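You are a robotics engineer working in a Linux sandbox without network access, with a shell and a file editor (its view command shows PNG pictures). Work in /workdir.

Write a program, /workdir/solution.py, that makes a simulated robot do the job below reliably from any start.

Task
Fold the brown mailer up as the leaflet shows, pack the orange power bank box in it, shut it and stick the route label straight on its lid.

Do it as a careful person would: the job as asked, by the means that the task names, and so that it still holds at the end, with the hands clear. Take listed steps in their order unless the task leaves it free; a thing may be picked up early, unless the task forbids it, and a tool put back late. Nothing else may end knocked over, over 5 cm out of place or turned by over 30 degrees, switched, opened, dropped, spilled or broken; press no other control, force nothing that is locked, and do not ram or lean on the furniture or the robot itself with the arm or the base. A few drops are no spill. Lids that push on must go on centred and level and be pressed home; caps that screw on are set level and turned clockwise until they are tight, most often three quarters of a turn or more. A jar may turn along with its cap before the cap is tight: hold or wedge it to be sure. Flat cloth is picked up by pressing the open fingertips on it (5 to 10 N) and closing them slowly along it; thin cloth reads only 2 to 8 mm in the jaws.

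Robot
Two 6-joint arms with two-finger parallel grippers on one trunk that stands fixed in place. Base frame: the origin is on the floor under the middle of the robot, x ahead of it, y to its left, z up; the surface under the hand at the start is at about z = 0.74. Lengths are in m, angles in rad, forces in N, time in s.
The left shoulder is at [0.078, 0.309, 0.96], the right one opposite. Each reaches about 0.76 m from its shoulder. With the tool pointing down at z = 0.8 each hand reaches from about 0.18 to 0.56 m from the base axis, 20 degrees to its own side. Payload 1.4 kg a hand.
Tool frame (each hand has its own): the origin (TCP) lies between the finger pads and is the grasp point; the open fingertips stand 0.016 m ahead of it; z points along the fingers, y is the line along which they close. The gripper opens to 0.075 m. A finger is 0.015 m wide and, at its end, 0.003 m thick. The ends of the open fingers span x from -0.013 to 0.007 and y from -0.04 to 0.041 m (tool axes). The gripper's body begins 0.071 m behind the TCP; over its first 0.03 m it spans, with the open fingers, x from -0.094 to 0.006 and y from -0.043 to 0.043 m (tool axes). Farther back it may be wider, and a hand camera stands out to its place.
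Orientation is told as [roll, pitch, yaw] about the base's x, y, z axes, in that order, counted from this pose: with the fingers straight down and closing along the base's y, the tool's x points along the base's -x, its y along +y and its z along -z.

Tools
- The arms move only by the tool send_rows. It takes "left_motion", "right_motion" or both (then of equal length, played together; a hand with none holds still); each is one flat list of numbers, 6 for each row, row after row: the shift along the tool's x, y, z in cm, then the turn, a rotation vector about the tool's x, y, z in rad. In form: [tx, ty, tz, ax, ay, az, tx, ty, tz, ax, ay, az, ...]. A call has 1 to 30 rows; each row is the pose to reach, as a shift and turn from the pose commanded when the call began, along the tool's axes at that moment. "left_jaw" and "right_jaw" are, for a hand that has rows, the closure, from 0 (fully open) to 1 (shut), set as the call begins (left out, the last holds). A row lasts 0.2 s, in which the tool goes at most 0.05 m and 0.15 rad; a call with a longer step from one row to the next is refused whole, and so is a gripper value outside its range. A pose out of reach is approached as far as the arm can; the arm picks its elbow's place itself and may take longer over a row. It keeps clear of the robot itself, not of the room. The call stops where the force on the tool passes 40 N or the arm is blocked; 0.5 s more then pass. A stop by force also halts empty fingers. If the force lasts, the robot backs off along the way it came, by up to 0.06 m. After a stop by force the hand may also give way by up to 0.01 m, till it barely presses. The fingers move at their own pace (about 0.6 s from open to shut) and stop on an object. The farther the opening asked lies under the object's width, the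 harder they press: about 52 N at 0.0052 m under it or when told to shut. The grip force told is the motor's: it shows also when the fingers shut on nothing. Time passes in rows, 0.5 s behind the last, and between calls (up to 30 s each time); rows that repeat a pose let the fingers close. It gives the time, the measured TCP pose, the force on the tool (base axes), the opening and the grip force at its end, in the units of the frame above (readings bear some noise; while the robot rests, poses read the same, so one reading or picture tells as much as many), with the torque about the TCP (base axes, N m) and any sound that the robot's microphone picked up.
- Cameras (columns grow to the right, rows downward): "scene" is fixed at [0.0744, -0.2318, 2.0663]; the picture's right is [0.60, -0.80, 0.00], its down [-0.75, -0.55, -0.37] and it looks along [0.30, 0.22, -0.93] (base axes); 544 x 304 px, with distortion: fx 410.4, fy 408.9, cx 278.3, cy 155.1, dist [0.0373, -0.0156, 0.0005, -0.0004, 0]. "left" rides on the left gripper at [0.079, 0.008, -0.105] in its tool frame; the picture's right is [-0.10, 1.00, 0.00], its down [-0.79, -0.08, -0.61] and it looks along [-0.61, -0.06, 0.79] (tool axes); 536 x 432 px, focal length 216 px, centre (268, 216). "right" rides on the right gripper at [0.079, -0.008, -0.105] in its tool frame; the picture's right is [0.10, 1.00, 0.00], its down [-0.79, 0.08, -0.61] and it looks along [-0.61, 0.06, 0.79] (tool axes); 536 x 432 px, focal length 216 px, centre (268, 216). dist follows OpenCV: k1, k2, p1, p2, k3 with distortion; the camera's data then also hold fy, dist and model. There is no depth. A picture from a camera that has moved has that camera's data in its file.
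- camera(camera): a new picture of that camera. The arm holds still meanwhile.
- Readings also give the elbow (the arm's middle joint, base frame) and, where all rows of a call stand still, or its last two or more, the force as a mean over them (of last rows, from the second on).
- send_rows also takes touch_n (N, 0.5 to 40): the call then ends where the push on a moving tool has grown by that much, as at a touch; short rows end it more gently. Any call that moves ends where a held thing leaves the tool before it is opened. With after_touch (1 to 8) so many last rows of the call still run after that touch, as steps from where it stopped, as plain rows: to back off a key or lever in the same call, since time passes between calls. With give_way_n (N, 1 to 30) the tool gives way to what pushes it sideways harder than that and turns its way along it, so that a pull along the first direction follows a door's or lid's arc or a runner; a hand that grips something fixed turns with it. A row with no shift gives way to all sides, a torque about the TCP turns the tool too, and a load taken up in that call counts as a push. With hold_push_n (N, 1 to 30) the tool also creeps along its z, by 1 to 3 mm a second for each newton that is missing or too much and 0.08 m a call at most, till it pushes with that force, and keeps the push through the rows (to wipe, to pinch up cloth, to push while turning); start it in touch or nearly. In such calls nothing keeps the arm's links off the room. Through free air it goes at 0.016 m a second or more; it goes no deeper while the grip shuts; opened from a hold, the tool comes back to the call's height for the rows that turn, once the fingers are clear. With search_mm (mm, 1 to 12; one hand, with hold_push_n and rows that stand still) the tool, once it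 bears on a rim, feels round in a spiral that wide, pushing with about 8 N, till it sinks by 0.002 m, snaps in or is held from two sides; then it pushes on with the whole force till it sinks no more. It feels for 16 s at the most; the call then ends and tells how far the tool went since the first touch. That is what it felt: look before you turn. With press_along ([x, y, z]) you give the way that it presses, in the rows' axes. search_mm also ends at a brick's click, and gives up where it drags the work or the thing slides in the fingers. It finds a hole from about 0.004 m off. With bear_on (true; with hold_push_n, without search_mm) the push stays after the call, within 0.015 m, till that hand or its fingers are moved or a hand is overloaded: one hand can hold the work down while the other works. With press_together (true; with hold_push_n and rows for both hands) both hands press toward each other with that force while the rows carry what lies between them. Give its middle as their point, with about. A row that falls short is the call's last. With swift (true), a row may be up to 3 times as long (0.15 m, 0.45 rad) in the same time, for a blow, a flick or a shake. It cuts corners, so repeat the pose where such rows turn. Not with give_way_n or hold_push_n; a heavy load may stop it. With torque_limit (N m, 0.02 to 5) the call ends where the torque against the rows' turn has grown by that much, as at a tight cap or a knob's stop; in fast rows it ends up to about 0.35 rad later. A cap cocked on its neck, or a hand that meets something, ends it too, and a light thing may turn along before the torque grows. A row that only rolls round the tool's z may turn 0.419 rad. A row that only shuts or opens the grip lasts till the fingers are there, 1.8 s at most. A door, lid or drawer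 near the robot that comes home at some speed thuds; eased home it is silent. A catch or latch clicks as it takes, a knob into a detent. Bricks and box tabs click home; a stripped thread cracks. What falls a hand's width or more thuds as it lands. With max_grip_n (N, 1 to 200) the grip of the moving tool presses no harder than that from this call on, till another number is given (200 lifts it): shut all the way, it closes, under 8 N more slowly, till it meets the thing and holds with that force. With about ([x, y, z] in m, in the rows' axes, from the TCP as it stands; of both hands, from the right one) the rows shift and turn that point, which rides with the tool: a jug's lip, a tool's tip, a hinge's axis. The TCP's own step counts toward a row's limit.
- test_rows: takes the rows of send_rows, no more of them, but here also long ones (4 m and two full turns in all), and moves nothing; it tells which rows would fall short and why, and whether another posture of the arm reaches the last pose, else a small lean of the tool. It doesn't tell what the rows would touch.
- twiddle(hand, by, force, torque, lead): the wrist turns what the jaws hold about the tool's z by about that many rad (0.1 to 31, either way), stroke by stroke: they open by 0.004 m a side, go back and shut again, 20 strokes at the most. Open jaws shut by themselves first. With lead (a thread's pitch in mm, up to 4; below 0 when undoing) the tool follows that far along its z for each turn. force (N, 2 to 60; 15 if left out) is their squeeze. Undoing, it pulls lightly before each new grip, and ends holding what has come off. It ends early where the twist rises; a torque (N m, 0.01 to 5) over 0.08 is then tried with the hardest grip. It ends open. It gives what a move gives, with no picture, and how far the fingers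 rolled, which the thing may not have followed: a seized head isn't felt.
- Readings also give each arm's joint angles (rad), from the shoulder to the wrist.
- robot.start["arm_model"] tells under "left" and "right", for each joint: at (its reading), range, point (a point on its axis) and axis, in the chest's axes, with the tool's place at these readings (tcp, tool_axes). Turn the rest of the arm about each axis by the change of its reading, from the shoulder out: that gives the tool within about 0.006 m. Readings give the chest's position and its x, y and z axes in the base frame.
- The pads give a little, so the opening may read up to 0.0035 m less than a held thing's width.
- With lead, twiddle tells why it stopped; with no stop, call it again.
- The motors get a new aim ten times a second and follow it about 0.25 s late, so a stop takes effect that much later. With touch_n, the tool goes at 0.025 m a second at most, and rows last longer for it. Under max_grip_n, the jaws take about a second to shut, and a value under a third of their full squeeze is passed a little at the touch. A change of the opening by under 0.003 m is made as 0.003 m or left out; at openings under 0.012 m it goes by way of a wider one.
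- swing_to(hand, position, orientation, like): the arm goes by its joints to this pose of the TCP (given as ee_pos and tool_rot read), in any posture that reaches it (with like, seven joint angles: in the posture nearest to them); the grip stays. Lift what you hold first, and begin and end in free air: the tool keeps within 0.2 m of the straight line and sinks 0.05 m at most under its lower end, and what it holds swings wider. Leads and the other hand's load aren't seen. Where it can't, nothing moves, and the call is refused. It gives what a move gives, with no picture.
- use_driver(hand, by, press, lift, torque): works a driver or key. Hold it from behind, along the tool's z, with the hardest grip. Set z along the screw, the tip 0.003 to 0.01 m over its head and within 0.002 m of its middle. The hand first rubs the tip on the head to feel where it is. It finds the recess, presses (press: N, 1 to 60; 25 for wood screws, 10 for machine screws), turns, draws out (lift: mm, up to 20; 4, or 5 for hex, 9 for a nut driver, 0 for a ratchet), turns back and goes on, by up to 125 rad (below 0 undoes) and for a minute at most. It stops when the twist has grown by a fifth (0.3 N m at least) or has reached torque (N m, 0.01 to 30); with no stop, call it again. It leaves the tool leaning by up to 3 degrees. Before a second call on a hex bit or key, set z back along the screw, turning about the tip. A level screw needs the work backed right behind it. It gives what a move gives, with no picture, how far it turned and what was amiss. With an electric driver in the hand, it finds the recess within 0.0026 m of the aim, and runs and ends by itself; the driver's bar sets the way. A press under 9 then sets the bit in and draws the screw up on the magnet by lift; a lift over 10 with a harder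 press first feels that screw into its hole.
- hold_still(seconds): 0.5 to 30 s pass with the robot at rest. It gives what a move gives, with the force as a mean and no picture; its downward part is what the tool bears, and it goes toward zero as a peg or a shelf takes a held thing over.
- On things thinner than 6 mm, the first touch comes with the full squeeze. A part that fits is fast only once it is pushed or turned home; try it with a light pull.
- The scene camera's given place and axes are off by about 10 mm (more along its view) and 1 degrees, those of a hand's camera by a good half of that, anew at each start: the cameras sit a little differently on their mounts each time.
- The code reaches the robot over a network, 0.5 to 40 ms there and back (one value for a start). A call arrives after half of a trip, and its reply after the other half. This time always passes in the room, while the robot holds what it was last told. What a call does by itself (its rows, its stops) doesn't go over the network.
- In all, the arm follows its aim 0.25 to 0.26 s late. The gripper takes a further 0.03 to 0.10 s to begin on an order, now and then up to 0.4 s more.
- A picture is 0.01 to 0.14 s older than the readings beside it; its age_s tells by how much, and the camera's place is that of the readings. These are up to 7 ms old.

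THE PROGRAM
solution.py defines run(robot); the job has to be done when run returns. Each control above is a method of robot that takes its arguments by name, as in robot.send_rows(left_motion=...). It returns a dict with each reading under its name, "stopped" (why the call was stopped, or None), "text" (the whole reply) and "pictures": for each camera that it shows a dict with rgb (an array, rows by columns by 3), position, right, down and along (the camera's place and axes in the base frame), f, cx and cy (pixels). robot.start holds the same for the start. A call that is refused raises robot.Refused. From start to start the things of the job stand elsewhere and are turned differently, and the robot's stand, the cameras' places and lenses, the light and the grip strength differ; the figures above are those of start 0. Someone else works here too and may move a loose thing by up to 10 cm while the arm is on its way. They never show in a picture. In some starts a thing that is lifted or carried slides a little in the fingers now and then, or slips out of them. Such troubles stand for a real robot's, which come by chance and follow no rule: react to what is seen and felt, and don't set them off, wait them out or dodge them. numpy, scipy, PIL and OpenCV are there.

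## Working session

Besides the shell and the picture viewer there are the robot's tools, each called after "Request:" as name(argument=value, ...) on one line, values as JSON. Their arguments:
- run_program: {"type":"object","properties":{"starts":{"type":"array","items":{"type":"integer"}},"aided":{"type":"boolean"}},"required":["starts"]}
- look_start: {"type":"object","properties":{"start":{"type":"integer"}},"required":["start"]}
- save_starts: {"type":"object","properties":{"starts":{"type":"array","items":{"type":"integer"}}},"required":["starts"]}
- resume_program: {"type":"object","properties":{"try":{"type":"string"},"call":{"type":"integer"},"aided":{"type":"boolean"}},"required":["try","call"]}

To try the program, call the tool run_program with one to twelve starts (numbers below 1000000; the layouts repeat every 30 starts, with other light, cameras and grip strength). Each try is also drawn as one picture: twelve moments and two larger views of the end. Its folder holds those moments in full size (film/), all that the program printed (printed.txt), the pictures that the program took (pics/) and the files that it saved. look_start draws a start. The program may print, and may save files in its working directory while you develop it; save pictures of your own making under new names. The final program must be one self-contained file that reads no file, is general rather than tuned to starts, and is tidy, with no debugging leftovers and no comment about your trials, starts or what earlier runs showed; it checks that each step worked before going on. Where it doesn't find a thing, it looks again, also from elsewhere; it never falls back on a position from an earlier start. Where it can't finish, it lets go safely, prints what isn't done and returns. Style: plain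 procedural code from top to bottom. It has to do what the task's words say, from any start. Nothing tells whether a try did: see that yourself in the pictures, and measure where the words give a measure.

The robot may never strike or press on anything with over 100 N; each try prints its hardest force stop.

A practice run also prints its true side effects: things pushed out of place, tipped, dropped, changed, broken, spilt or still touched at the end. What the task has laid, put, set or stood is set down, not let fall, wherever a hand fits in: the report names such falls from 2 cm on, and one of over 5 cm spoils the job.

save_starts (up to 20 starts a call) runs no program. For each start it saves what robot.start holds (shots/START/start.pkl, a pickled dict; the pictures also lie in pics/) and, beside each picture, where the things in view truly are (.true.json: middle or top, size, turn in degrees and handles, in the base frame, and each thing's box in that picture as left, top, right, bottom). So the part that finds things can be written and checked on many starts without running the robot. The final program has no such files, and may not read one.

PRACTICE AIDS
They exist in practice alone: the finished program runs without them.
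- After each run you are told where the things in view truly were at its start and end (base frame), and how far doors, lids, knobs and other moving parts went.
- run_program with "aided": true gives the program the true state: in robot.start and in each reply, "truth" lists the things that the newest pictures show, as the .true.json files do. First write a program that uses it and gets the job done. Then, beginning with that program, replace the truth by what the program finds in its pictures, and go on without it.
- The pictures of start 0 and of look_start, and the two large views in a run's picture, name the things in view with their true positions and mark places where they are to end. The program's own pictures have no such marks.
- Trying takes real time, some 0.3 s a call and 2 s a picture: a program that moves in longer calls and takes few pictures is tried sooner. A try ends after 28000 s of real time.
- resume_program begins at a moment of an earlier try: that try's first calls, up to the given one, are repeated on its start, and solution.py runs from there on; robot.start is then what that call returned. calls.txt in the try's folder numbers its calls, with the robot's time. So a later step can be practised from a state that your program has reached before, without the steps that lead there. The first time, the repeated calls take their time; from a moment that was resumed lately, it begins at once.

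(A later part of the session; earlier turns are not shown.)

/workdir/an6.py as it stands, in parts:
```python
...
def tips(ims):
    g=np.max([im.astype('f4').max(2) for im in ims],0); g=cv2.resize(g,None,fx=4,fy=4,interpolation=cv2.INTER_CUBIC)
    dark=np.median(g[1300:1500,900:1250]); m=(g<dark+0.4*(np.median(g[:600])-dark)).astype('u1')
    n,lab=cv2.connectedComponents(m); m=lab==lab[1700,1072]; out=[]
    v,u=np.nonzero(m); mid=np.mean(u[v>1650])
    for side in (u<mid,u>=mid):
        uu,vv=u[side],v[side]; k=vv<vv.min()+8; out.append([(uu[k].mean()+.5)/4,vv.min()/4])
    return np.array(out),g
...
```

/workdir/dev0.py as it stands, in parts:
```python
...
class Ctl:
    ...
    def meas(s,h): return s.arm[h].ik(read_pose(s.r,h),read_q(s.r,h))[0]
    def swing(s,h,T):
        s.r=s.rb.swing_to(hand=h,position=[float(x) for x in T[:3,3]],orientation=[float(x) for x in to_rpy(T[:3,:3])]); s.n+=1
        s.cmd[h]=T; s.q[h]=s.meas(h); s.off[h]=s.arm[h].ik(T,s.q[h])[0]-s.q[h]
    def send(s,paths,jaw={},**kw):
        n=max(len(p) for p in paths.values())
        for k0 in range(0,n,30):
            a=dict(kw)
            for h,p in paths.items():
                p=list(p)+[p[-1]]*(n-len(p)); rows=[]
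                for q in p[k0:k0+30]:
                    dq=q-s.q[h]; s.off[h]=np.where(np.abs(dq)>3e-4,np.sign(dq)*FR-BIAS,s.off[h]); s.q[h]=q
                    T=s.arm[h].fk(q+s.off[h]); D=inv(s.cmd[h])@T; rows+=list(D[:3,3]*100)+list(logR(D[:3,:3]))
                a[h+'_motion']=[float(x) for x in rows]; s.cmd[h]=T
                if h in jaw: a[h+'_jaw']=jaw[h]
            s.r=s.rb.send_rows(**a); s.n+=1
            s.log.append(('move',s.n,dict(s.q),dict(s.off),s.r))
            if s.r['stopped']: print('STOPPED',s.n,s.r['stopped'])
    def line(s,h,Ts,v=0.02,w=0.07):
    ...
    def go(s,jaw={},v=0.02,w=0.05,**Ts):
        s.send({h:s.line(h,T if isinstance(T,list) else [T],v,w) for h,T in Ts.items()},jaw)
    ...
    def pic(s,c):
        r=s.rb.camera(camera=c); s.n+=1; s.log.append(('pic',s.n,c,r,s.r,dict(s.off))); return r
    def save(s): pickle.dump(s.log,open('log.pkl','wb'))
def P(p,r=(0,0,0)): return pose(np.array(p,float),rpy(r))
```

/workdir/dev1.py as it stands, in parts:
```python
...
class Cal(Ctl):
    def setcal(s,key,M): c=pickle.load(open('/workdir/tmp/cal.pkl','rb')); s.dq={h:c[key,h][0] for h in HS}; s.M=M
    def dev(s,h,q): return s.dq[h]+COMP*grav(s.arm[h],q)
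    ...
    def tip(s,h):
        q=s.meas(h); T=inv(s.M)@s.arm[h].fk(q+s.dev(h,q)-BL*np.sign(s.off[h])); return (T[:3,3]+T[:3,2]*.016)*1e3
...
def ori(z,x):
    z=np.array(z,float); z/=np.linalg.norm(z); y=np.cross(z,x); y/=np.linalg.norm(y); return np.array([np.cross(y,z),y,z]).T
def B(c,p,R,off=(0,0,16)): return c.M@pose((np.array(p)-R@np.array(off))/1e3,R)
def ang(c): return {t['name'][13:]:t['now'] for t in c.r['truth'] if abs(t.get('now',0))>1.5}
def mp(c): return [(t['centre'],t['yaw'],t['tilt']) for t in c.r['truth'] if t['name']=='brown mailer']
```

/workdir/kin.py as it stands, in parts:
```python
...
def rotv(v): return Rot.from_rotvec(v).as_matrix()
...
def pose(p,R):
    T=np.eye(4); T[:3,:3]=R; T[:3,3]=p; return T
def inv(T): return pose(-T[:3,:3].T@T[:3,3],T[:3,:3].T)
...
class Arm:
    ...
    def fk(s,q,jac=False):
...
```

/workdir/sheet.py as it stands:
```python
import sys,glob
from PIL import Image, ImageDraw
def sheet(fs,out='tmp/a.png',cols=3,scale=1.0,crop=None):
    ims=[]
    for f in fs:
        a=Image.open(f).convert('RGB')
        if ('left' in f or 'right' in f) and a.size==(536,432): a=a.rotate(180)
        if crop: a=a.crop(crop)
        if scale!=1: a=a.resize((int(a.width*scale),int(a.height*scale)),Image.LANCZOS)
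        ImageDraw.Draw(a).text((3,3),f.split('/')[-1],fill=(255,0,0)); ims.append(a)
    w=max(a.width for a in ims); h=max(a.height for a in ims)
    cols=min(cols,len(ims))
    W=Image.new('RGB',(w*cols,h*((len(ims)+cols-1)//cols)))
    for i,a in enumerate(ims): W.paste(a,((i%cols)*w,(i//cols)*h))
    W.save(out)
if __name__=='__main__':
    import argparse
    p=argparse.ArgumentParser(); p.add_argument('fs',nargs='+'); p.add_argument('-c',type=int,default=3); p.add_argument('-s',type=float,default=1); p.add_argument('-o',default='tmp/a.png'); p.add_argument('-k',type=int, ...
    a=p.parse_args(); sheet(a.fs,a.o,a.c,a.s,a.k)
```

```bash
cd /workdir; cat > solution.py <<'EOF'
import sys; sys.path.insert(0,'/workdir')
from dev1 import *
def run(robot):
    c=Cal(robot); c.setcal('start17',pose([.425,-.052,.74],rotv([0,0,-np.pi/2])))
    c.swing('left',P([0.3,0.3,0.9])); c.swing('right',P([0.35,-0.45,0.9])); c.pic('scene')
    RL=ori((.5,.1,-1),(-1,0,0))
    c.go(left=B(c,(-50,0,50),RL),jaw={'left':1})
    c.go(left=[B(c,(-50,0,10),RL),B(c,(-50,0,-22),RL)],v=.005)
    def show(tag):
        q=c.meas('right'); T=inv(c.M)@c.arm['right'].fk(q+c.dev('right',q)); p=T[:3,3]*1e3+T[:3,:3]@off
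        print(c.n,tag,np.round(p),c.r['right_contact_force'],{k[6:]:v for k,v in ang(c).items()},*mp(c),flush=True)
    off=np.array((0,-38,16.)); R=ori((-.4,0,-1),(0,-1,0)); A=lambda x,z: B(c,(x,15,z),R,off)
    c.go(right=A(230,30),jaw={'right':0}); c.go(right=[A(224,8),A(222,-4),A(212,-4),A(196,-4)],v=.004); show('push')
    for z,x in ((20,194),(35,186)): c.go(right=A(x,z),v=.003); show(f'up{z}')
    c.go(right=[A(235,35)],v=.005); show('rel')
    off=np.array((0,0,16.)); R=ori((-.7,0,-1),(0,-1,0))
    c.go(right=A(240,30),jaw={'right':1}); c.go(right=[A(235,8),A(228,-3),A(212,-3),A(194,-3)],v=.004); show('push')
    Ar=lambda a,r: A(88+r*np.cos(np.radians(a)),r*np.sin(np.radians(a)))
    for a,r in ((10,104),(20,100),(30,96),(45,90),(60,85)): c.go(right=Ar(a,r),v=.004); show(f'a{a}')
    c.pic('left')
    c.go(right=[Ar(45,135),Ar(20,150)],v=.008); show('rel')
    c.go(right=[Ar(0,130),Ar(0,55)],v=.008); show('in')
    a=0
    for top,hold in ((60,0),(90,0),(90,10),(120,0),(150,0)):
        c.go(right=[Ar(b,50) for b in np.linspace(a,top,8)],v=.008); show(f'top{top}')
        if hold: c.r=robot.hold_still(seconds=hold); c.n+=1; show('held')
        if top in (90,150) and not hold: c.pic('left'); c.pic('scene')
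        a=max(0,top*.4-20); c.go(right=[Ar(b,50) for b in np.linspace(top,a,8)],v=.008); show('  rel')
        if top in (90,150): c.r=robot.hold_still(seconds=8); c.n+=1; show('  wait')
    c.save()
EOF
```

```text
(no output)
```

Request:
run_program(starts=[17], aided=true)

```text
start 17: the program ran to its end; ended at 119 s after 39 calls; force stops 0; side effects: post box is still touched; picture: runs/011_start17/film.png
truly, at the start (base frame, m): brown mailer middle [0.425, -0.052, 0.741], turned -90.0 degrees; orange power bank box middle [0.545, 0.309, 0.755], turned -81.0 degrees; brown mailer inside top [0.429, -0.052, 0.743], turned -90.0 degrees; route label middle [0.71, -0.286, 0.815], turned -124.0 degrees; brown mailer right inner wall middle [0.424, -0.235, 0.741], turned to -0.0 degrees (shut 90.0, open 0.0); brown mailer right wall top middle [0.424, -0.203, 0.741], turned to -0.0 degrees (shut 90.0, open 0.0); brown mailer left inner wall middle [0.425, 0.131, 0.741], turned to -0.0 degrees (shut 90.0, open 0.0); brown mailer right front ear middle [0.345, -0.159, 0.741], turned to -0.0 degrees (shut 90.0, open 0.0); brown mailer right outer wall middle [0.424, -0.17, 0.741], turned to -0.0 degrees (shut 90.0, open 0.0); brown mailer left wall top middle [0.425, 0.099, 0.741], turned to -0.0 degrees (shut 90.0, open 0.0)
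truly, at the end (base frame, m): brown mailer middle [0.427, -0.054, 0.741], turned -90.0 degrees; orange power bank box middle [0.545, 0.309, 0.755], turned -81.0 degrees; brown mailer inside top [0.431, -0.055, 0.743], turned -90.0 degrees; route label middle [0.71, -0.286, 0.815], turned -124.0 degrees; brown mailer right outer wall middle [0.426, -0.172, 0.741], turned to -0.0 degrees (shut 90.0, open 0.0); brown mailer right wall top middle [0.426, -0.205, 0.742], turned to 0.0 degrees (shut 90.0, open 0.0); brown mailer left outer wall middle [0.427, 0.064, 0.741], turned to 0.0 degrees (shut 90.0, open 0.0); brown mailer right inner wall middle [0.426, -0.237, 0.742], turned to 0.1 degrees (shut 90.0, open 0.0); brown mailer right back ear middle [0.506, -0.162, 0.742], turned to 0.0 degrees (shut 90.0, open 0.0); brown mailer left front ear middle [0.348, 0.053, 0.742], turned to 0.0 degrees (shut 90.0, open 0.0); brown mailer left wall top middle [0.427, 0.096, 0.742], turned to -0.0 degrees (shut 90.0, open 0.0); brown mailer front wall middle [0.346, -0.054, 0.741], turned to 0.0 degrees (shut 90.0, open 0.0); brown mailer left back ear middle [0.507, 0.053, 0.742], turned to 0.0 degrees (shut 90.0, open 0.0); brown mailer back wall middle [0.508, -0.055, 0.741], turned to 0.0 degrees (shut 90.0, open 0.0); brown mailer right front ear middle [0.347, -0.162, 0.742], turned to 0.0 degrees (shut 90.0, open 0.0); brown mailer left inner wall middle [0.428, 0.128, 0.742], turned to -0.0 degrees (shut 90.0, open 0.0)
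truly, parts that move: brown mailer right inner wall turns from 90 (shut) to 0 (open) degrees: -0 at the start, -0.1 to 9.5 on the way, 0.1 at the end; brown mailer right wall top turns from 90 (shut) to 0 (open) degrees: -0 at the start, -0.2 to 10 on the way, 0 at the end; brown mailer left inner wall turns from 90 (shut) to 0 (open) degrees: -0 at the start, -0 to -0 on the way, -0 at the end; brown mailer right front ear turns from 90 (shut) to 0 (open) degrees: -0 at the start, -0 to -0 on the way, 0 at the end; brown mailer right outer wall turns from 90 (shut) to 0 (open) degrees: -0 at the start, -0 to 5.4 on the way, -0 at the end; brown mailer left wall top turns from 90 (shut) to 0 (open) degrees: -0 at the start, -0 to -0 on the way, -0 at the end; brown mailer left front ear turns from 90 (shut) to 0 (open) degrees: -0 at the start, -0 to -0 on the way, 0 at the end; brown mailer left outer wall turns from 90 (shut) to 0 (open) degrees: -0 at the start, -0 to -0 on the way, 0 at the end
8 push [209.  18.   0.] [8.1, -5.9, 0.9] {} ([0.425, -0.052, 0.741], -90.0, 0)
9 up20 [208.  17.  16.] [0.5, -4.8, -3.6] {'inner wall': 3.5, 'wall top': 3.8, 'outer wall': 3.7} ([0.425, -0.052, 0.741], -90.0, 0)
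10 up35 [203.  18.  33.] [0.0, -6.1, -3.4] {'inner wall': 9.5, 'wall top': 10.0, 'outer wall': 5.4} ([0.425, -0.052, 0.741], -90.0, 0)
11 rel [236.  16.  37.] [-8.8, 2.3, 0.1] {} ([0.425, -0.052, 0.741], -90.0, 0)
13 push [210.  18.   0.] [7.0, -9.3, 0.1] {} ([0.425, -0.053, 0.741], -90.0, 0)
14 a10 [185.  12.  14.] [6.3, -2.3, -3.4] {} ([0.425, -0.053, 0.741], -90.0, 0)
15 a20 [178.  12.  30.] [7.1, -2.1, -2.3] {} ([0.425, -0.053, 0.741], -90.0, 0)
16 a30 [168.  11.  45.] [7.4, -2.3, -2.6] {} ([0.425, -0.053, 0.741], -90.0, 0)
17 a45 [149.  12.  62.] [6.2, -1.2, -2.4] {} ([0.425, -0.053, 0.741], -90.0, 0)
18 a60 [127.  14.  73.] [7.4, -1.9, -2.2] {} ([0.425, -0.053, 0.741], -90.0, 0)
20 rel [232.  16.  52.] [-7.3, 3.3, 1.8] {} ([0.425, -0.053, 0.741], -90.0, 0)
21 in [145.  17.   3.] [7.1, -3.9, -0.7] {} ([0.425, -0.053, 0.741], -90.0, 0)
22 top60 [111.  14.  40.] [-1.5, 0.4, -5.3] {} ([0.426, -0.053, 0.741], -90.0, 0)
23   rel [138.  13.   4.] [-1.2, 1.6, 2.6] {} ([0.426, -0.053, 0.741], -90.0, 0)
24 top90 [87. 15. 47.] [0.7, -0.7, -3.4] {} ([0.426, -0.053, 0.741], -90.0, 0)
27   rel [138.  15.  16.] [0.5, 1.4, 3.3] {} ([0.426, -0.053, 0.741], -90.0, 0)
28   wait [138.  15.  15.] [-0.7, 0.5, 2.5] {} ([0.426, -0.053, 0.741], -90.0, 0)
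29 top90 [87. 18. 47.] [3.0, -0.4, -3.7] {} ([0.426, -0.053, 0.741], -90.0, 0)
30 held [86. 19. 49.] [3.8, -1.3, -3.2] {} ([0.426, -0.054, 0.741], -90.0, 0)
31   rel [138.  15.  15.] [0.2, 0.6, 2.9] {} ([0.426, -0.054, 0.741], -90.0, 0)
32   wait [138.  15.  14.] [0.1, 0.8, 2.3] {} ([0.426, -0.054, 0.741], -90.0, 0)
33 top120 [60. 16. 45.] [-8.2, -1.6, 1.8] {} ([0.426, -0.054, 0.741], -90.0, 0)
34   rel [133.  16.  25.] [-0.4, 0.2, 2.8] {} ([0.426, -0.054, 0.741], -90.0, 0)
35 top150 [44. 19. 28.] [-5.3, -1.8, 1.7] {} ([0.427, -0.054, 0.741], -90.0, 0)
38   rel [128.  16.  33.] [-0.2, 0.4, 3.2] {} ([0.427, -0.054, 0.741], -90.0, 0)
39   wait [128.  15.  32.] [0.2, 0.0, 2.1] {} ([0.427, -0.054, 0.741], -90.0, 0)
```

```bash
cd /workdir; cat > solution.py <<'EOF'
import sys; sys.path.insert(0,'/workdir')
from dev1 import *
def run(robot):
    c=Cal(robot); c.setcal('start17',pose([.425,-.052,.74],rotv([0,0,-np.pi/2])))
    c.swing('left',P([0.3,0.3,0.9])); c.swing('right',P([0.3,-0.45,0.9])); c.pic('scene')
    RL=ori((.5,.1,-1),(-1,0,0))
    c.go(left=B(c,(-30,38,50),RL),jaw={'left':1})
    c.go(left=[B(c,(-30,38,10),RL),B(c,(-30,38,-22),RL)],v=.005)
    RR=ori((-.6,1,-1),(1,0,0))
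    def A(a,r): return B(c,(30,-51.5-r*np.cos(np.radians(a)),1.5+r*np.sin(np.radians(a))),RR)
    def show(tag): print(c.n,tag,np.round(c.tip('right')),c.r['right_contact_force'],ang(c),*mp(c),flush=True)
    c.go(right=B(c,(40,-140,40),RR),jaw={'right':1}); c.go(right=[B(c,(30,-130,-25),RR),B(c,(30,-92,-25),RR)],v=.008); show('under')
    c.go(right=[A(0,38),A(20,38)],v=.005); show('20')
    a=20
    for top,hold in ((40,0),(60,0),(90,0),(90,10),(120,0),(145,0),(165,0),(165,10)):
        c.go(right=[A(b,40) for b in np.linspace(a,top,8)],v=.008); show(f'top{top}')
        if hold: c.r=robot.hold_still(seconds=hold); c.n+=1; show('held')
        if top in (90,145) and not hold: c.pic('left'); c.pic('right')
        a=max(-10,top*.4-30); c.go(right=[A(b,40) for b in np.linspace(top,a,8)],v=.008); show('  rel')
        if top in (90,165): c.r=robot.hold_still(seconds=8); c.n+=1; show('  wait')
    c.save()
EOF
```

```text
(no output)
```

Request:
run_program(starts=[17], aided=true)

```text
start 17: the program ran to its end; ended at 128 s after 36 calls; force stops 0; side effects: post box is still touched; picture: runs/012_start17/film.png
truly, at the start (base frame, m): brown mailer middle [0.425, -0.052, 0.741], turned -90.0 degrees; orange power bank box middle [0.545, 0.309, 0.755], turned -81.0 degrees; brown mailer inside top [0.429, -0.052, 0.743], turned -90.0 degrees; route label middle [0.71, -0.286, 0.815], turned -124.0 degrees; brown mailer right inner wall middle [0.424, -0.235, 0.741], turned to -0.0 degrees (shut 90.0, open 0.0); brown mailer right wall top middle [0.424, -0.203, 0.741], turned to -0.0 degrees (shut 90.0, open 0.0); brown mailer left inner wall middle [0.425, 0.131, 0.741], turned to -0.0 degrees (shut 90.0, open 0.0); brown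 mailer right front ear middle [0.345, -0.159, 0.741], turned to -0.0 degrees (shut 90.0, open 0.0); brown mailer right outer wall middle [0.424, -0.17, 0.741], turned to -0.0 degrees (shut 90.0, open 0.0); brown mailer left wall top middle [0.425, 0.099, 0.741], turned to -0.0 degrees (shut 90.0, open 0.0)
truly, at the end (base frame, m): brown mailer middle [0.427, -0.054, 0.741], turned -90.0 degrees; orange power bank box middle [0.545, 0.309, 0.755], turned -81.0 degrees; brown mailer inside top [0.431, -0.054, 0.743], turned -90.0 degrees; route label middle [0.71, -0.286, 0.815], turned -124.0 degrees; brown mailer back wall middle [0.508, -0.055, 0.741], turned to 0.0 degrees (shut 90.0, open 0.0); brown mailer left back ear middle [0.507, 0.053, 0.741], turned to 0.0 degrees (shut 90.0, open 0.0); brown mailer left outer wall middle [0.427, 0.064, 0.741], turned to 0.0 degrees (shut 90.0, open 0.0); brown mailer front wall middle [0.346, -0.054, 0.741], turned to -0.0 degrees (shut 90.0, open 0.0); brown mailer right front ear middle [0.346, -0.161, 0.741], turned to -0.0 degrees (shut 90.0, open 0.0); brown mailer left wall top middle [0.428, 0.097, 0.742], turned to -0.0 degrees (shut 90.0, open 0.0); brown mailer lid middle [0.587, -0.055, 0.742], turned to -0.0 degrees (shut 90.0, open 0.0); brown mailer left front ear middle [0.348, 0.054, 0.741], turned to 0.0 degrees (shut 90.0, open 0.0); brown mailer left lid wing middle [0.588, 0.043, 0.741], turned to 0.0 degrees (shut 90.0, open 0.0); brown mailer left inner wall middle [0.428, 0.129, 0.742], turned to -0.0 degrees (shut 90.0, open 0.0); brown mailer right back ear middle [0.505, -0.162, 0.742], turned to 0.0 degrees (shut 90.0, open 0.0); brown mailer right outer wall middle [0.426, -0.172, 0.742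], turned to 0.0 degrees (shut 90.0, open 0.0)
truly, parts that move: brown mailer right inner wall turns from 90 (shut) to 0 (open) degrees: -0 at the start, -0 to -0 on the way, -0 at the end; brown mailer right wall top turns from 90 (shut) to 0 (open) degrees: -0 at the start, -0 to -0 on the way, -0 at the end; brown mailer left inner wall turns from 90 (shut) to 0 (open) degrees: -0 at the start, -0 to -0 on the way, -0 at the end; brown mailer right front ear turns from 90 (shut) to 0 (open) degrees: -0 at the start, -0 to -0 on the way, -0 at the end; brown mailer right outer wall turns from 90 (shut) to 0 (open) degrees: -0 at the start, -0 to -0 on the way, 0 at the end; brown mailer left wall top turns from 90 (shut) to 0 (open) degrees: -0 at the start, -0 to -0 on the way, -0 at the end; brown mailer left front ear turns from 90 (shut) to 0 (open) degrees: -0 at the start, -0 to -0 on the way, 0 at the end; brown mailer left outer wall turns from 90 (shut) to 0 (open) degrees: -0 at the start, -0 to -0 on the way, 0 at the end
9 under [  37. -136.   29.] [-2.9, -0.9, 4.5] {} ([0.425, -0.052, 0.741], -90.0, 0)
10 20 [  35. -135.   30.] [-1.9, -0.6, 3.7] {} ([0.425, -0.052, 0.741], -90.0, 0)
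11 top40 [  36. -136.   30.] [-3.5, -0.1, 4.8] {} ([0.425, -0.052, 0.741], -90.0, 0)
12   rel [  36. -136.   30.] [-3.0, -0.6, 3.7] {} ([0.425, -0.052, 0.741], -90.0, 0)
13 top60 [  36. -115.   77.] [-1.8, 0.5, -5.3] {} ([0.425, -0.052, 0.741], -90.0, 0)
14   rel [  41. -137.   32.] [-2.8, -0.9, 4.2] {} ([0.425, -0.053, 0.741], -90.0, 0)
15 top90 [  40. -100.   75.] [-3.6, -3.1, 2.5] {} ([0.425, -0.053, 0.741], -90.0, 0)
18   rel [  37. -139.   41.] [0.5, -4.1, 5.0] {} ([0.425, -0.053, 0.741], -90.0, 0)
19   wait [  35. -138.   42.] [1.0, -2.7, 4.4] {} ([0.425, -0.053, 0.741], -90.0, 0)
20 top90 [  41. -102.   74.] [-3.6, -2.7, 2.3] {} ([0.425, -0.053, 0.741], -90.0, 0)
21 held [  40. -101.   75.] [-3.4, -2.3, 1.9] {} ([0.426, -0.053, 0.741], -90.0, 0)
22   rel [  37. -140.   40.] [0.3, -2.8, 5.4] {} ([0.426, -0.053, 0.741], -90.0, 0)
23   wait [  34. -138.   42.] [0.0, -2.5, 4.2] {} ([0.426, -0.053, 0.741], -90.0, 0)
24 top120 [ 39. -80.  70.] [-3.7, -2.8, 3.4] {} ([0.426, -0.053, 0.741], -90.0, 0)
25   rel [  43. -142.   48.] [1.8, 0.1, 4.9] {} ([0.426, -0.053, 0.741], -90.0, 0)
26 top145 [ 39. -66.  60.] [-3.0, -1.3, 4.2] {} ([0.426, -0.053, 0.741], -90.0, 0)
29   rel [  40. -139.   54.] [2.1, 0.3, 4.1] {} ([0.426, -0.054, 0.741], -90.0, 0)
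30 top165 [ 41. -62.  47.] [-2.8, -1.9, 4.2] {} ([0.426, -0.054, 0.741], -90.0, 0)
31   rel [  42. -135.   60.] [2.1, 0.6, 4.6] {} ([0.426, -0.054, 0.741], -90.0, 0)
32   wait [  42. -136.   61.] [1.6, -1.1, 4.5] {} ([0.426, -0.054, 0.741], -90.0, 0)
33 top165 [ 40. -61.  46.] [-4.2, -2.3, 3.9] {} ([0.426, -0.054, 0.741], -90.0, 0)
34 held [ 38. -59.  48.] [-3.2, -1.8, 3.6] {} ([0.426, -0.054, 0.741], -90.0, 0)
35   rel [  42. -135.   59.] [1.3, -0.9, 5.5] {} ([0.426, -0.054, 0.741], -90.0, 0)
36   wait [  41. -136.   60.] [1.1, -0.5, 4.4] {} ([0.427, -0.054, 0.741], -90.0, 0)
```

```bash
cd /workdir; python3 -c "
import pickle
log=pickle.load(open('runs/012_start17/log.pkl','rb'))
for e in log[1:10]:
    if e[0]=='move':
        r=e[4]; print(e[1],[l for l in r['text'].split('\n') if not l.startswith(('left_','right_','chest','t:'))], r['right_ee_pos'],r['right_joint angles'],e[2]['right'].round(2))
"; python3 sheet.py runs/012_start17/film/{01,03}*.png runs/012_start17/pics/01[67]*.png -c 2
```

```text
4 ["left joints allow a turn about the tool's z of: [1.222, -2.967]"] [0.2977, -0.4499, 0.9032] [-0.49, 0.23, 0.0, 1.878, 1.044, 1.569, -0.496] [-0.49  0.23  1.88  1.08  1.57 -0.51]
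5 ["left joints allow a turn about the tool's z of: [1.047, -3.142]"] [0.2977, -0.4499, 0.9031] [-0.489, 0.23, 0.0, 1.878, 1.044, 1.569, -0.496] [-0.49  0.23  1.88  1.08  1.57 -0.51]
6 ["left joints allow a turn about the tool's z of: [1.047, -3.142]"] [0.2976, -0.4498, 0.903] [-0.489, 0.23, 0.0, 1.878, 1.044, 1.569, -0.496] [-0.49  0.23  1.88  1.08  1.57 -0.51]
7 ["right joints allow a turn about the tool's z of: [0.349, -0.524]"] [0.2751, -0.1743, 0.8099] [0.833, -0.093, 0.0, 2.878, -0.257, 1.878, -0.623] [ 0.83 -0.1   2.88 -0.27  1.88 -0.62]
8 ["right joints allow a turn about the tool's z of: [0.698, 0.0]"] [0.2752, -0.0979, 0.7882] [1.082, 0.323, 0.0, 2.868, -0.82, 1.974, -0.834] [ 1.08  0.32  2.88 -0.84  1.97 -0.83]
9 ["right hand out of reach, approached as far as the arm can: row 2 (row 2: the arm would meet the robot's body; short by 0.005 m and 0.0 rad)", "right joints allow a turn about the tool's z of: [0.698, 0.0]"] [0.2798, -0.095, 0.7783] [1.065, 0.41, 0.0, 2.857, -0.911, 1.957, -0.845] [ 0.92  0.79  2.7  -1.17  1.85 -0.95]
10 ["right hand out of reach, approached as far as the arm can: row 1 (row 1: the arm would meet the robot's body; short by 0.014 m and 0.035 rad)", "right joints allow a turn about the tool's z of: [0.698, 0.0]"] [0.2798, -0.0941, 0.7785] [1.065, 0.41, 0.0, 2.857, -0.913, 1.951, -0.846] [ 0.91  0.55  2.73 -0.96  1.84 -0.96]
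11 ["right hand out of reach, approached as far as the arm can: row 1 (row 1: the arm would meet the robot's body; short by 0.006 m and 0.035 rad)", "right joints allow a turn about the tool's z of: [0.698, 0.0]"] [0.2798, -0.0941, 0.7785] [1.065, 0.41, 0.0, 2.857, -0.913, 1.951, -0.846] [ 0.89  0.48  2.72 -0.88  1.83 -0.97]Traceback (most recent call last):
  File "/workdir/sheet.py", line 19, in <module>
    a=p.parse_args(); sheet(a.fs,a.o,a.c,a.s,a.k)
                      ~~~~~^^^^^^^^^^^^^^^^^^^^^^
  File "/workdir/sheet.py", line 6, in sheet
    a=Image.open(f).convert('RGB')
      ~~~~~~~~~~^^^
    fp = builtins.open(filename, "rb")
FileNotFoundError: [Errno 2] No such file or directory: 'runs/012_start17/pics/01[67]*.png'
```

View /workdir/tmp/a.png

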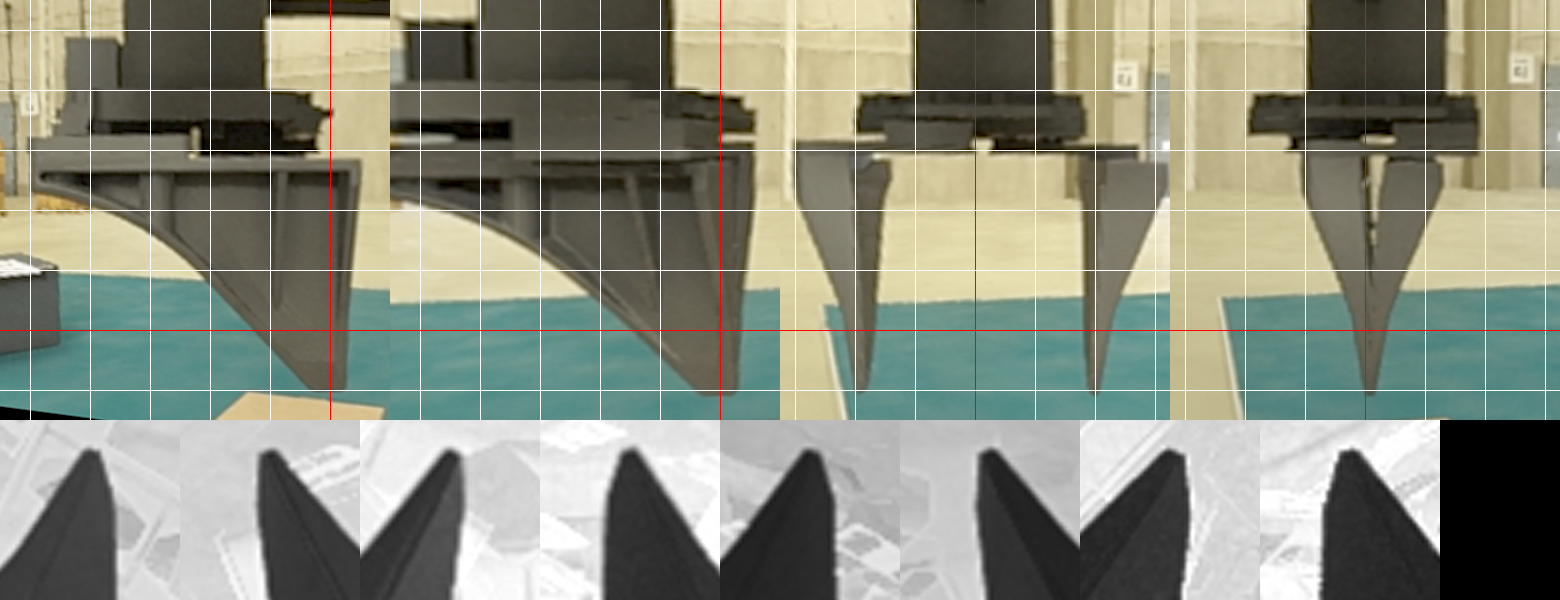

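```bash
cd /workdir
sed -i "s/            if s.r\['stopped'\]: print('STOPPED',s.n,s.r\['stopped'\])/            if s.r['stopped']: print('STOPPED',s.n,s.r['stopped'])\n            if 'out of reach' in s.r['text']: s.save(); raise ValueError([l for l in s.r['text'].split('\\\\n') if 'out of reach' in l])/" dev0.py
cat > solution.py <<'EOF'
import sys; sys.path.insert(0,'/workdir')
from dev1 import *
def run(robot):
    c=Cal(robot); c.setcal('start17',pose([.425,-.052,.74],rotv([0,0,-np.pi/2])))
    c.swing('left',P([0.3,0.3,0.9])); c.swing('right',P([0.3,-0.45,0.9])); c.pic('scene')
    RL=ori((.5,.1,-1),(-1,0,0))
    c.go(left=B(c,(-45,38,50),RL),jaw={'left':1})
    c.go(left=[B(c,(-45,38,10),RL),B(c,(-45,38,-22),RL)],v=.005)
    RR=ori((-.2,.45,-1),(1,0,0)); off=np.array((0,38,16.))
    def A(a,r): return B(c,(60,-51.5-r*np.cos(np.radians(a)),1.5+r*np.sin(np.radians(a))),RR,off)
    def show(tag):
        q=c.meas('right'); T=inv(c.M)@c.arm['right'].fk(q+c.dev('right',q)); p=T[:3,3]*1e3+T[:3,:3]@off
        print(c.n,tag,np.round(p),c.r['right_contact_force'],ang(c),*mp(c),flush=True)
    c.go(right=B(c,(60,-130,40),RR,off),jaw={'right':0}); c.go(right=[A(-12,80),A(-20,45)],v=.006); show('under')
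    c.go(right=[A(0,38),A(20,38)],v=.005); show('20')
    a=20
    for top,hold in ((40,0),(60,0),(90,0),(90,10),(120,0),(145,0),(165,0),(165,10)):
        if top==120: c.go(right=A(a,40)); off[1]=0; c.go(right=A(a,40),jaw={'right':1})
        c.go(right=[A(b,40) for b in np.linspace(a,top,8)],v=.008); show(f'top{top}')
        if hold: c.r=robot.hold_still(seconds=hold); c.n+=1; show('held')
        if top in (90,145) and not hold: c.pic('left'); c.pic('right')
        a=max(-10,top*.4-30); c.go(right=[A(b,40) for b in np.linspace(top,a,8)],v=.008); show('  rel')
        if top in (90,165): c.r=robot.hold_still(seconds=8); c.n+=1; show('  wait')
    c.save()
EOF
```

```text
(no output)
```

Request:
run_program(starts=[17], aided=true)

```text
start 17: the program ran to its end; ended at 135 s after 38 calls; force stops 0; side effects: post box is still touched; picture: runs/013_start17/film.png
truly, at the start (base frame, m): brown mailer middle [0.425, -0.052, 0.741], turned -90.0 degrees; orange power bank box middle [0.545, 0.309, 0.755], turned -81.0 degrees; brown mailer inside top [0.429, -0.052, 0.743], turned -90.0 degrees; route label middle [0.71, -0.286, 0.815], turned -124.0 degrees; brown mailer right inner wall middle [0.424, -0.235, 0.741], turned to -0.0 degrees (shut 90.0, open 0.0); brown mailer right wall top middle [0.424, -0.203, 0.741], turned to -0.0 degrees (shut 90.0, open 0.0); brown mailer left inner wall middle [0.425, 0.131, 0.741], turned to -0.0 degrees (shut 90.0, open 0.0); brown mailer right front ear middle [0.345, -0.159, 0.741], turned to -0.0 degrees (shut 90.0, open 0.0); brown mailer right outer wall middle [0.424, -0.17, 0.741], turned to -0.0 degrees (shut 90.0, open 0.0); brown mailer left wall top middle [0.425, 0.099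, 0.741], turned to -0.0 degrees (shut 90.0, open 0.0)
truly, at the end (base frame, m): brown mailer middle [0.437, -0.061, 0.741], turned -86.0 degrees; orange power bank box middle [0.545, 0.309, 0.755], turned -81.0 degrees; brown mailer inside top [0.441, -0.061, 0.743], turned -86.0 degrees; route label middle [0.71, -0.286, 0.815], turned -124.0 degrees; brown mailer front wall middle [0.356, -0.067, 0.741], turned to -0.0 degrees (shut 90.0, open 0.0); brown mailer right front ear middle [0.365, -0.174, 0.742], turned to 0.3 degrees (shut 90.0, open 0.0); brown mailer back wall middle [0.518, -0.055, 0.742], turned to 0.0 degrees (shut 90.0, open 0.0); brown mailer left back ear middle [0.509, 0.052, 0.742], turned to 0.2 degrees (shut 90.0, open 0.0); brown mailer left outer wall middle [0.429, 0.057, 0.742], turned to 0.3 degrees (shut 90.0, open 0.0); brown mailer left wall top middle [0.426, 0.09, 0.742], turned to -0.0 degrees (shut 90.0, open 0.0); brown mailer left front ear middle [0.35, 0.041, 0.742], turned to 0.0 degrees (shut 90.0, open 0.0); brown mailer right outer wall middle [0.445, -0.179, 0.742], turned to 0.0 degrees (shut 90.0, open 0.0); brown mailer left inner wall middle [0.424, 0.121, 0.742], turned to -0.0 degrees (shut 90.0, open 0.0); brown mailer left lid wing middle [0.59, 0.049, 0.742], turned to 0.2 degrees (shut 90.0, open 0.0); brown mailer lid middle [0.597, -0.05, 0.742], turned to -0.0 degrees (shut 90.0, open 0.0); brown mailer right wall top middle [0.448, -0.211, 0.742], turned to -0.0 degrees (shut 90.0, open 0.0)
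truly, parts that move: brown mailer right inner wall turns from 90 (shut) to 0 (open) degrees: -0 at the start, -0 to -0 on the way, -0 at the end; brown mailer right wall top turns from 90 (shut) to 0 (open) degrees: -0 at the start, -0 to -0 on the way, -0 at the end; brown mailer left inner wall turns from 90 (shut) to 0 (open) degrees: -0 at the start, -0 to -0 on the way, -0 at the end; brown mailer right front ear turns from 90 (shut) to 0 (open) degrees: -0 at the start, -0 to 0.3 on the way, 0.3 at the end; brown mailer right outer wall turns from 90 (shut) to 0 (open) degrees: -0 at the start, -0 to -0 on the way, 0 at the end; brown mailer left wall top turns from 90 (shut) to 0 (open) degrees: -0 at the start, -0 to -0 on the way, -0 at the end; brown mailer left front ear turns from 90 (shut) to 0 (open) degrees: -0 at the start, -0 to -0 on the way, 0 at the end; brown mailer left outer wall turns from 90 (shut) to 0 (open) degrees: -0 at the start, -0 to 0.3 on the way, 0.3 at the end
9 under [  62. -100.  -18.] [-5.9, -2.3, 3.0] {} ([0.427, -0.054, 0.741], -90.0, 0)
10 20 [ 60. -87.  15.] [0.1, 0.6, -5.0] {} ([0.435, -0.059, 0.741], -85.0, 0)
11 top40 [ 59. -81.  27.] [-0.4, 0.5, -4.1] {} ([0.435, -0.059, 0.741], -85.0, 0)
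12   rel [ 63. -93.   3.] [-4.5, 0.3, 16.1] {'front wall': -3.5} ([0.435, -0.059, 0.742], -86.0, 1)
13 top60 [ 59. -69.  35.] [-4.4, -2.9, 0.6] {} ([0.435, -0.059, 0.741], -86.0, 0)
14   rel [ 64. -91.   4.] [-4.5, 0.1, 13.9] {'front wall': -1.9} ([0.435, -0.059, 0.742], -86.0, 0)
15 top90 [ 60. -50.  42.] [-7.0, -2.7, 0.8] {} ([0.436, -0.059, 0.741], -86.0, 0)
18   rel [ 62. -94.   5.] [0.9, -0.4, 4.3] {} ([0.436, -0.059, 0.742], -86.0, 0)
19   wait [ 62. -94.   5.] [-0.5, -0.9, 6.1] {} ([0.436, -0.06, 0.742], -86.0, 0)
20 top90 [ 60. -51.  43.] [-5.6, -2.6, 0.9] {} ([0.436, -0.06, 0.741], -86.0, 0)
21 held [ 60. -50.  42.] [-3.7, -2.1, 1.4] {} ([0.436, -0.06, 0.741], -86.0, 0)
22   rel [ 62. -93.   5.] [-0.2, -1.4, 5.2] {} ([0.436, -0.06, 0.742], -86.0, 0)
23   wait [ 62. -93.   5.] [-0.1, -0.3, 6.2] {} ([0.436, -0.06, 0.742], -86.0, 0)
26 top120 [ 59. -29.  37.] [-4.8, -2.2, 2.6] {} ([0.436, -0.06, 0.741], -86.0, 0)
27   rel [ 60. -92.  12.] [0.4, -0.7, 3.9] {} ([0.436, -0.06, 0.741], -86.0, 0)
28 top145 [ 62. -18.  24.] [-5.3, -2.3, 2.2] {} ([0.436, -0.06, 0.741], -86.0, 0)
31   rel [ 63. -89.  20.] [1.0, -0.6, 4.0] {} ([0.436, -0.06, 0.741], -86.0, 0)
32 top165 [ 60. -12.  12.] [-3.9, -1.5, 2.7] {} ([0.436, -0.06, 0.741], -86.0, 0)
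33   rel [ 63. -86.  24.] [1.1, -0.7, 2.6] {} ([0.436, -0.06, 0.741], -86.0, 0)
34   wait [ 62. -86.  23.] [0.2, -0.9, 3.3] {} ([0.437, -0.061, 0.741], -86.0, 0)
35 top165 [ 59. -12.  13.] [-5.2, -2.9, 2.9] {} ([0.437, -0.061, 0.741], -86.0, 0)
36 held [58. -9. 13.] [-4.9, -2.7, 2.7] {} ([0.437, -0.061, 0.741], -86.0, 0)
37   rel [ 62. -85.  24.] [0.6, 0.0, 3.4] {} ([0.437, -0.061, 0.741], -86.0, 0)
38   wait [ 62. -85.  23.] [-0.3, -0.2, 2.8] {} ([0.437, -0.061, 0.741], -86.0, 0)
```

```bash
cd /workdir
cat > solution.py <<'EOF'
import sys; sys.path.insert(0,'/workdir')
from dev1 import *
def run(robot):
    c=Cal(robot); c.setcal('start17',pose([.425,-.052,.74],rotv([0,0,-np.pi/2])))
    c.swing('left',P([0.3,0.3,0.9])); c.swing('right',P([0.35,-0.45,0.9])); c.pic('scene')
    RL=ori((.5,.1,-1),(-1,0,0))
    c.go(left=B(c,(-60,10,50),RL),jaw={'left':1})
    c.go(left=[B(c,(-60,10,10),RL),B(c,(-60,10,-22),RL)],v=.005)
    def show(tag):
        q=c.meas('right'); T=inv(c.M)@c.arm['right'].fk(q+c.dev('right',q)); p=T[:3,3]*1e3+T[:3,:3]@off
        print(c.n,tag,np.round(p),c.r['right_contact_force'],{k[6:11]:v for k,v in ang(c).items()},flush=True)
    def chain():
        a=ang(c); o,t,i=[np.radians(a.get('right '+n,0)) for n in ('outer wall','wall top','inner wall')]; u=lambda a:np.array([np.cos(a),np.sin(a)])
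        return np.array([88.2,1.5])+59*u(o)+6.8*u(o+t)+57*u(o+t+i),u(o+t+i),np.degrees(o+t+i)
    off=np.array((0,-38,16.)); R=ori((-.4,0,-1),(0,-1,0)); A=lambda x,z: B(c,(x,18,z),R,off)
    c.go(right=A(230,30),jaw={'right':0}); c.go(right=[A(224,8),A(222,-4),A(212,-4),A(196,-4)],v=.004)
    c.go(right=[A(194,20),A(186,35)],v=.003); show('up')
    for k in range(14):
        p,u,a=chain()
        if a<10 or a>100: break
        c.go(right=A(*(p-u*17+np.array([-u[1],u[0]])*9)),v=.004); show('follow')
    c.go(right=[A(p[0]+60,p[1]+15)],v=.008); show('rel'); c.pic('left')
    p,u,a=chain()
    if p[1]>10:
        R=ori((-.8,0,-1),(0,-1,0)); off[1]=0
        c.go(right=A(240,50),jaw={'right':1}); c.go(right=[A(235,8),A(215,1),A(140+10,1)],v=.008); show('in')
        Ar=lambda a,r: A(88+r*np.cos(np.radians(a)),1+r*np.sin(np.radians(a)))
        c.go(right=[Ar(5,58),Ar(20,48)],v=.005); show('20')
        a=20
        for top,hold in ((40,0),(60,0),(90,0),(90,10),(120,0),(140,0)):
            c.go(right=[Ar(b,45) for b in np.linspace(a,top,8)],v=.008); show(f'top{top}')
            if hold: c.r=robot.hold_still(seconds=hold); c.n+=1; show('held')
            if top in (90,140) and not hold: c.pic('left')
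            a=max(0,top*.4-25); c.go(right=[Ar(b,45) for b in np.linspace(top,a,8)],v=.008); show('  rel')
            if top in (90,140): c.r=robot.hold_still(seconds=8); c.n+=1; show('  wait')
    c.save()
EOF
```

```text
(no output)
```

Request:
run_program(starts=[17], aided=true)

```text
start 17: the program ran to its end; ended at 29 s after 14 calls; force stops 0; side effects: post box is still touched; picture: runs/014_start17/film.png
truly, at the start (base frame, m): brown mailer middle [0.425, -0.052, 0.741], turned -90.0 degrees; orange power bank box middle [0.545, 0.309, 0.755], turned -81.0 degrees; brown mailer inside top [0.429, -0.052, 0.743], turned -90.0 degrees; route label middle [0.71, -0.286, 0.815], turned -124.0 degrees; brown mailer right inner wall middle [0.424, -0.235, 0.741], turned to -0.0 degrees (shut 90.0, open 0.0); brown mailer right wall top middle [0.424, -0.203, 0.741], turned to -0.0 degrees (shut 90.0, open 0.0); brown mailer left inner wall middle [0.425, 0.131, 0.741], turned to -0.0 degrees (shut 90.0, open 0.0); brown mailer right front ear middle [0.345, -0.159, 0.741], turned to -0.0 degrees (shut 90.0, open 0.0); brown mailer right outer wall middle [0.424, -0.17, 0.741], turned to -0.0 degrees (shut 90.0, open 0.0); brown mailer left wall top middle [0.425, 0.099, 0.741], turned to -0.0 degrees (shut 90.0, open 0.0)
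truly, at the end (base frame, m): brown mailer middle [0.425, -0.052, 0.741], turned -90.0 degrees; orange power bank box middle [0.545, 0.309, 0.755], turned -81.0 degrees; brown mailer inside top [0.429, -0.052, 0.743], turned -90.0 degrees; route label middle [0.71, -0.286, 0.815], turned -124.0 degrees; brown mailer left outer wall middle [0.426, 0.066, 0.742], turned to 0.0 degrees (shut 90.0, open 0.0); brown mailer right inner wall middle [0.424, -0.235, 0.742], turned to -0.2 degrees (shut 90.0, open 0.0); brown mailer left wall top middle [0.426, 0.098, 0.742], turned to -0.0 degrees (shut 90.0, open 0.0); brown mailer left back ear middle [0.505, 0.055, 0.742], turned to 0.0 degrees (shut 90.0, open 0.0); brown mailer left front ear middle [0.346, 0.055, 0.742], turned to 0.0 degrees (shut 90.0, open 0.0); brown mailer back wall middle [0.506, -0.053, 0.741], turned to 0.0 degrees (shut 90.0, open 0.0); brown mailer right wall top middle [0.424, -0.203, 0.742], turned to -0.3 degrees (shut 90.0, open 0.0); brown mailer front wall middle [0.344, -0.052, 0.741], turned to 0.0 degrees (shut 90.0, open 0.0); brown mailer left inner wall middle [0.426, 0.13, 0.742], turned to -0.0 degrees (shut 90.0, open 0.0); brown mailer right outer wall middle [0.425, -0.17, 0.742], turned to 0.4 degrees (shut 90.0, open 0.0); brown mailer right back ear middle [0.504, -0.16, 0.742], turned to 0.0 degrees (shut 90.0, open 0.0); brown mailer left lid wing middle [0.586, 0.045, 0.742], turned to 0.0 degrees (shut 90.0, open 0.0)
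truly, parts that move: brown mailer right inner wall turns from 90 (shut) to 0 (open) degrees: -0 at the start, -0.2 to 10.1 on the way, -0.2 at the end; brown mailer right wall top turns from 90 (shut) to 0 (open) degrees: -0 at the start, -0.3 to 10.5 on the way, -0.3 at the end; brown mailer left inner wall turns from 90 (shut) to 0 (open) degrees: -0 at the start, -0 to -0 on the way, -0 at the end; brown mailer right front ear turns from 90 (shut) to 0 (open) degrees: -0 at the start, -0 to -0 on the way, -0 at the end; brown mailer right outer wall turns from 90 (shut) to 0 (open) degrees: -0 at the start, -0 to 4.8 on the way, 0.4 at the end; brown mailer left wall top turns from 90 (shut) to 0 (open) degrees: -0 at the start, -0 to -0 on the way, -0 at the end; brown mailer left front ear turns from 90 (shut) to 0 (open) degrees: -0 at the start, -0 to -0 on the way, 0 at the end; brown mailer left outer wall turns from 90 (shut) to 0 (open) degrees: -0 at the start, -0 to -0 on the way, 0 at the end
9 up [203.  20.  32.] [0.1, -5.6, -3.4] {'inner': 10.1, 'wall ': 10.5, 'outer': 4.8}
10 follow [203.  20.  30.] [2.4, -6.6, 2.6] {'inner': 10.1, 'wall ': 10.5, 'outer': 4.4}
11 follow [204.  21.  29.] [-1.5, -2.0, 1.4] {'inner': 9.9, 'wall ': 10.3, 'outer': 4.3}
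12 follow [193.  20.  31.] [2.2, 0.3, 1.9] {}
13 rel [275.  19.  20.] [-8.3, 2.7, 1.6] {}
```

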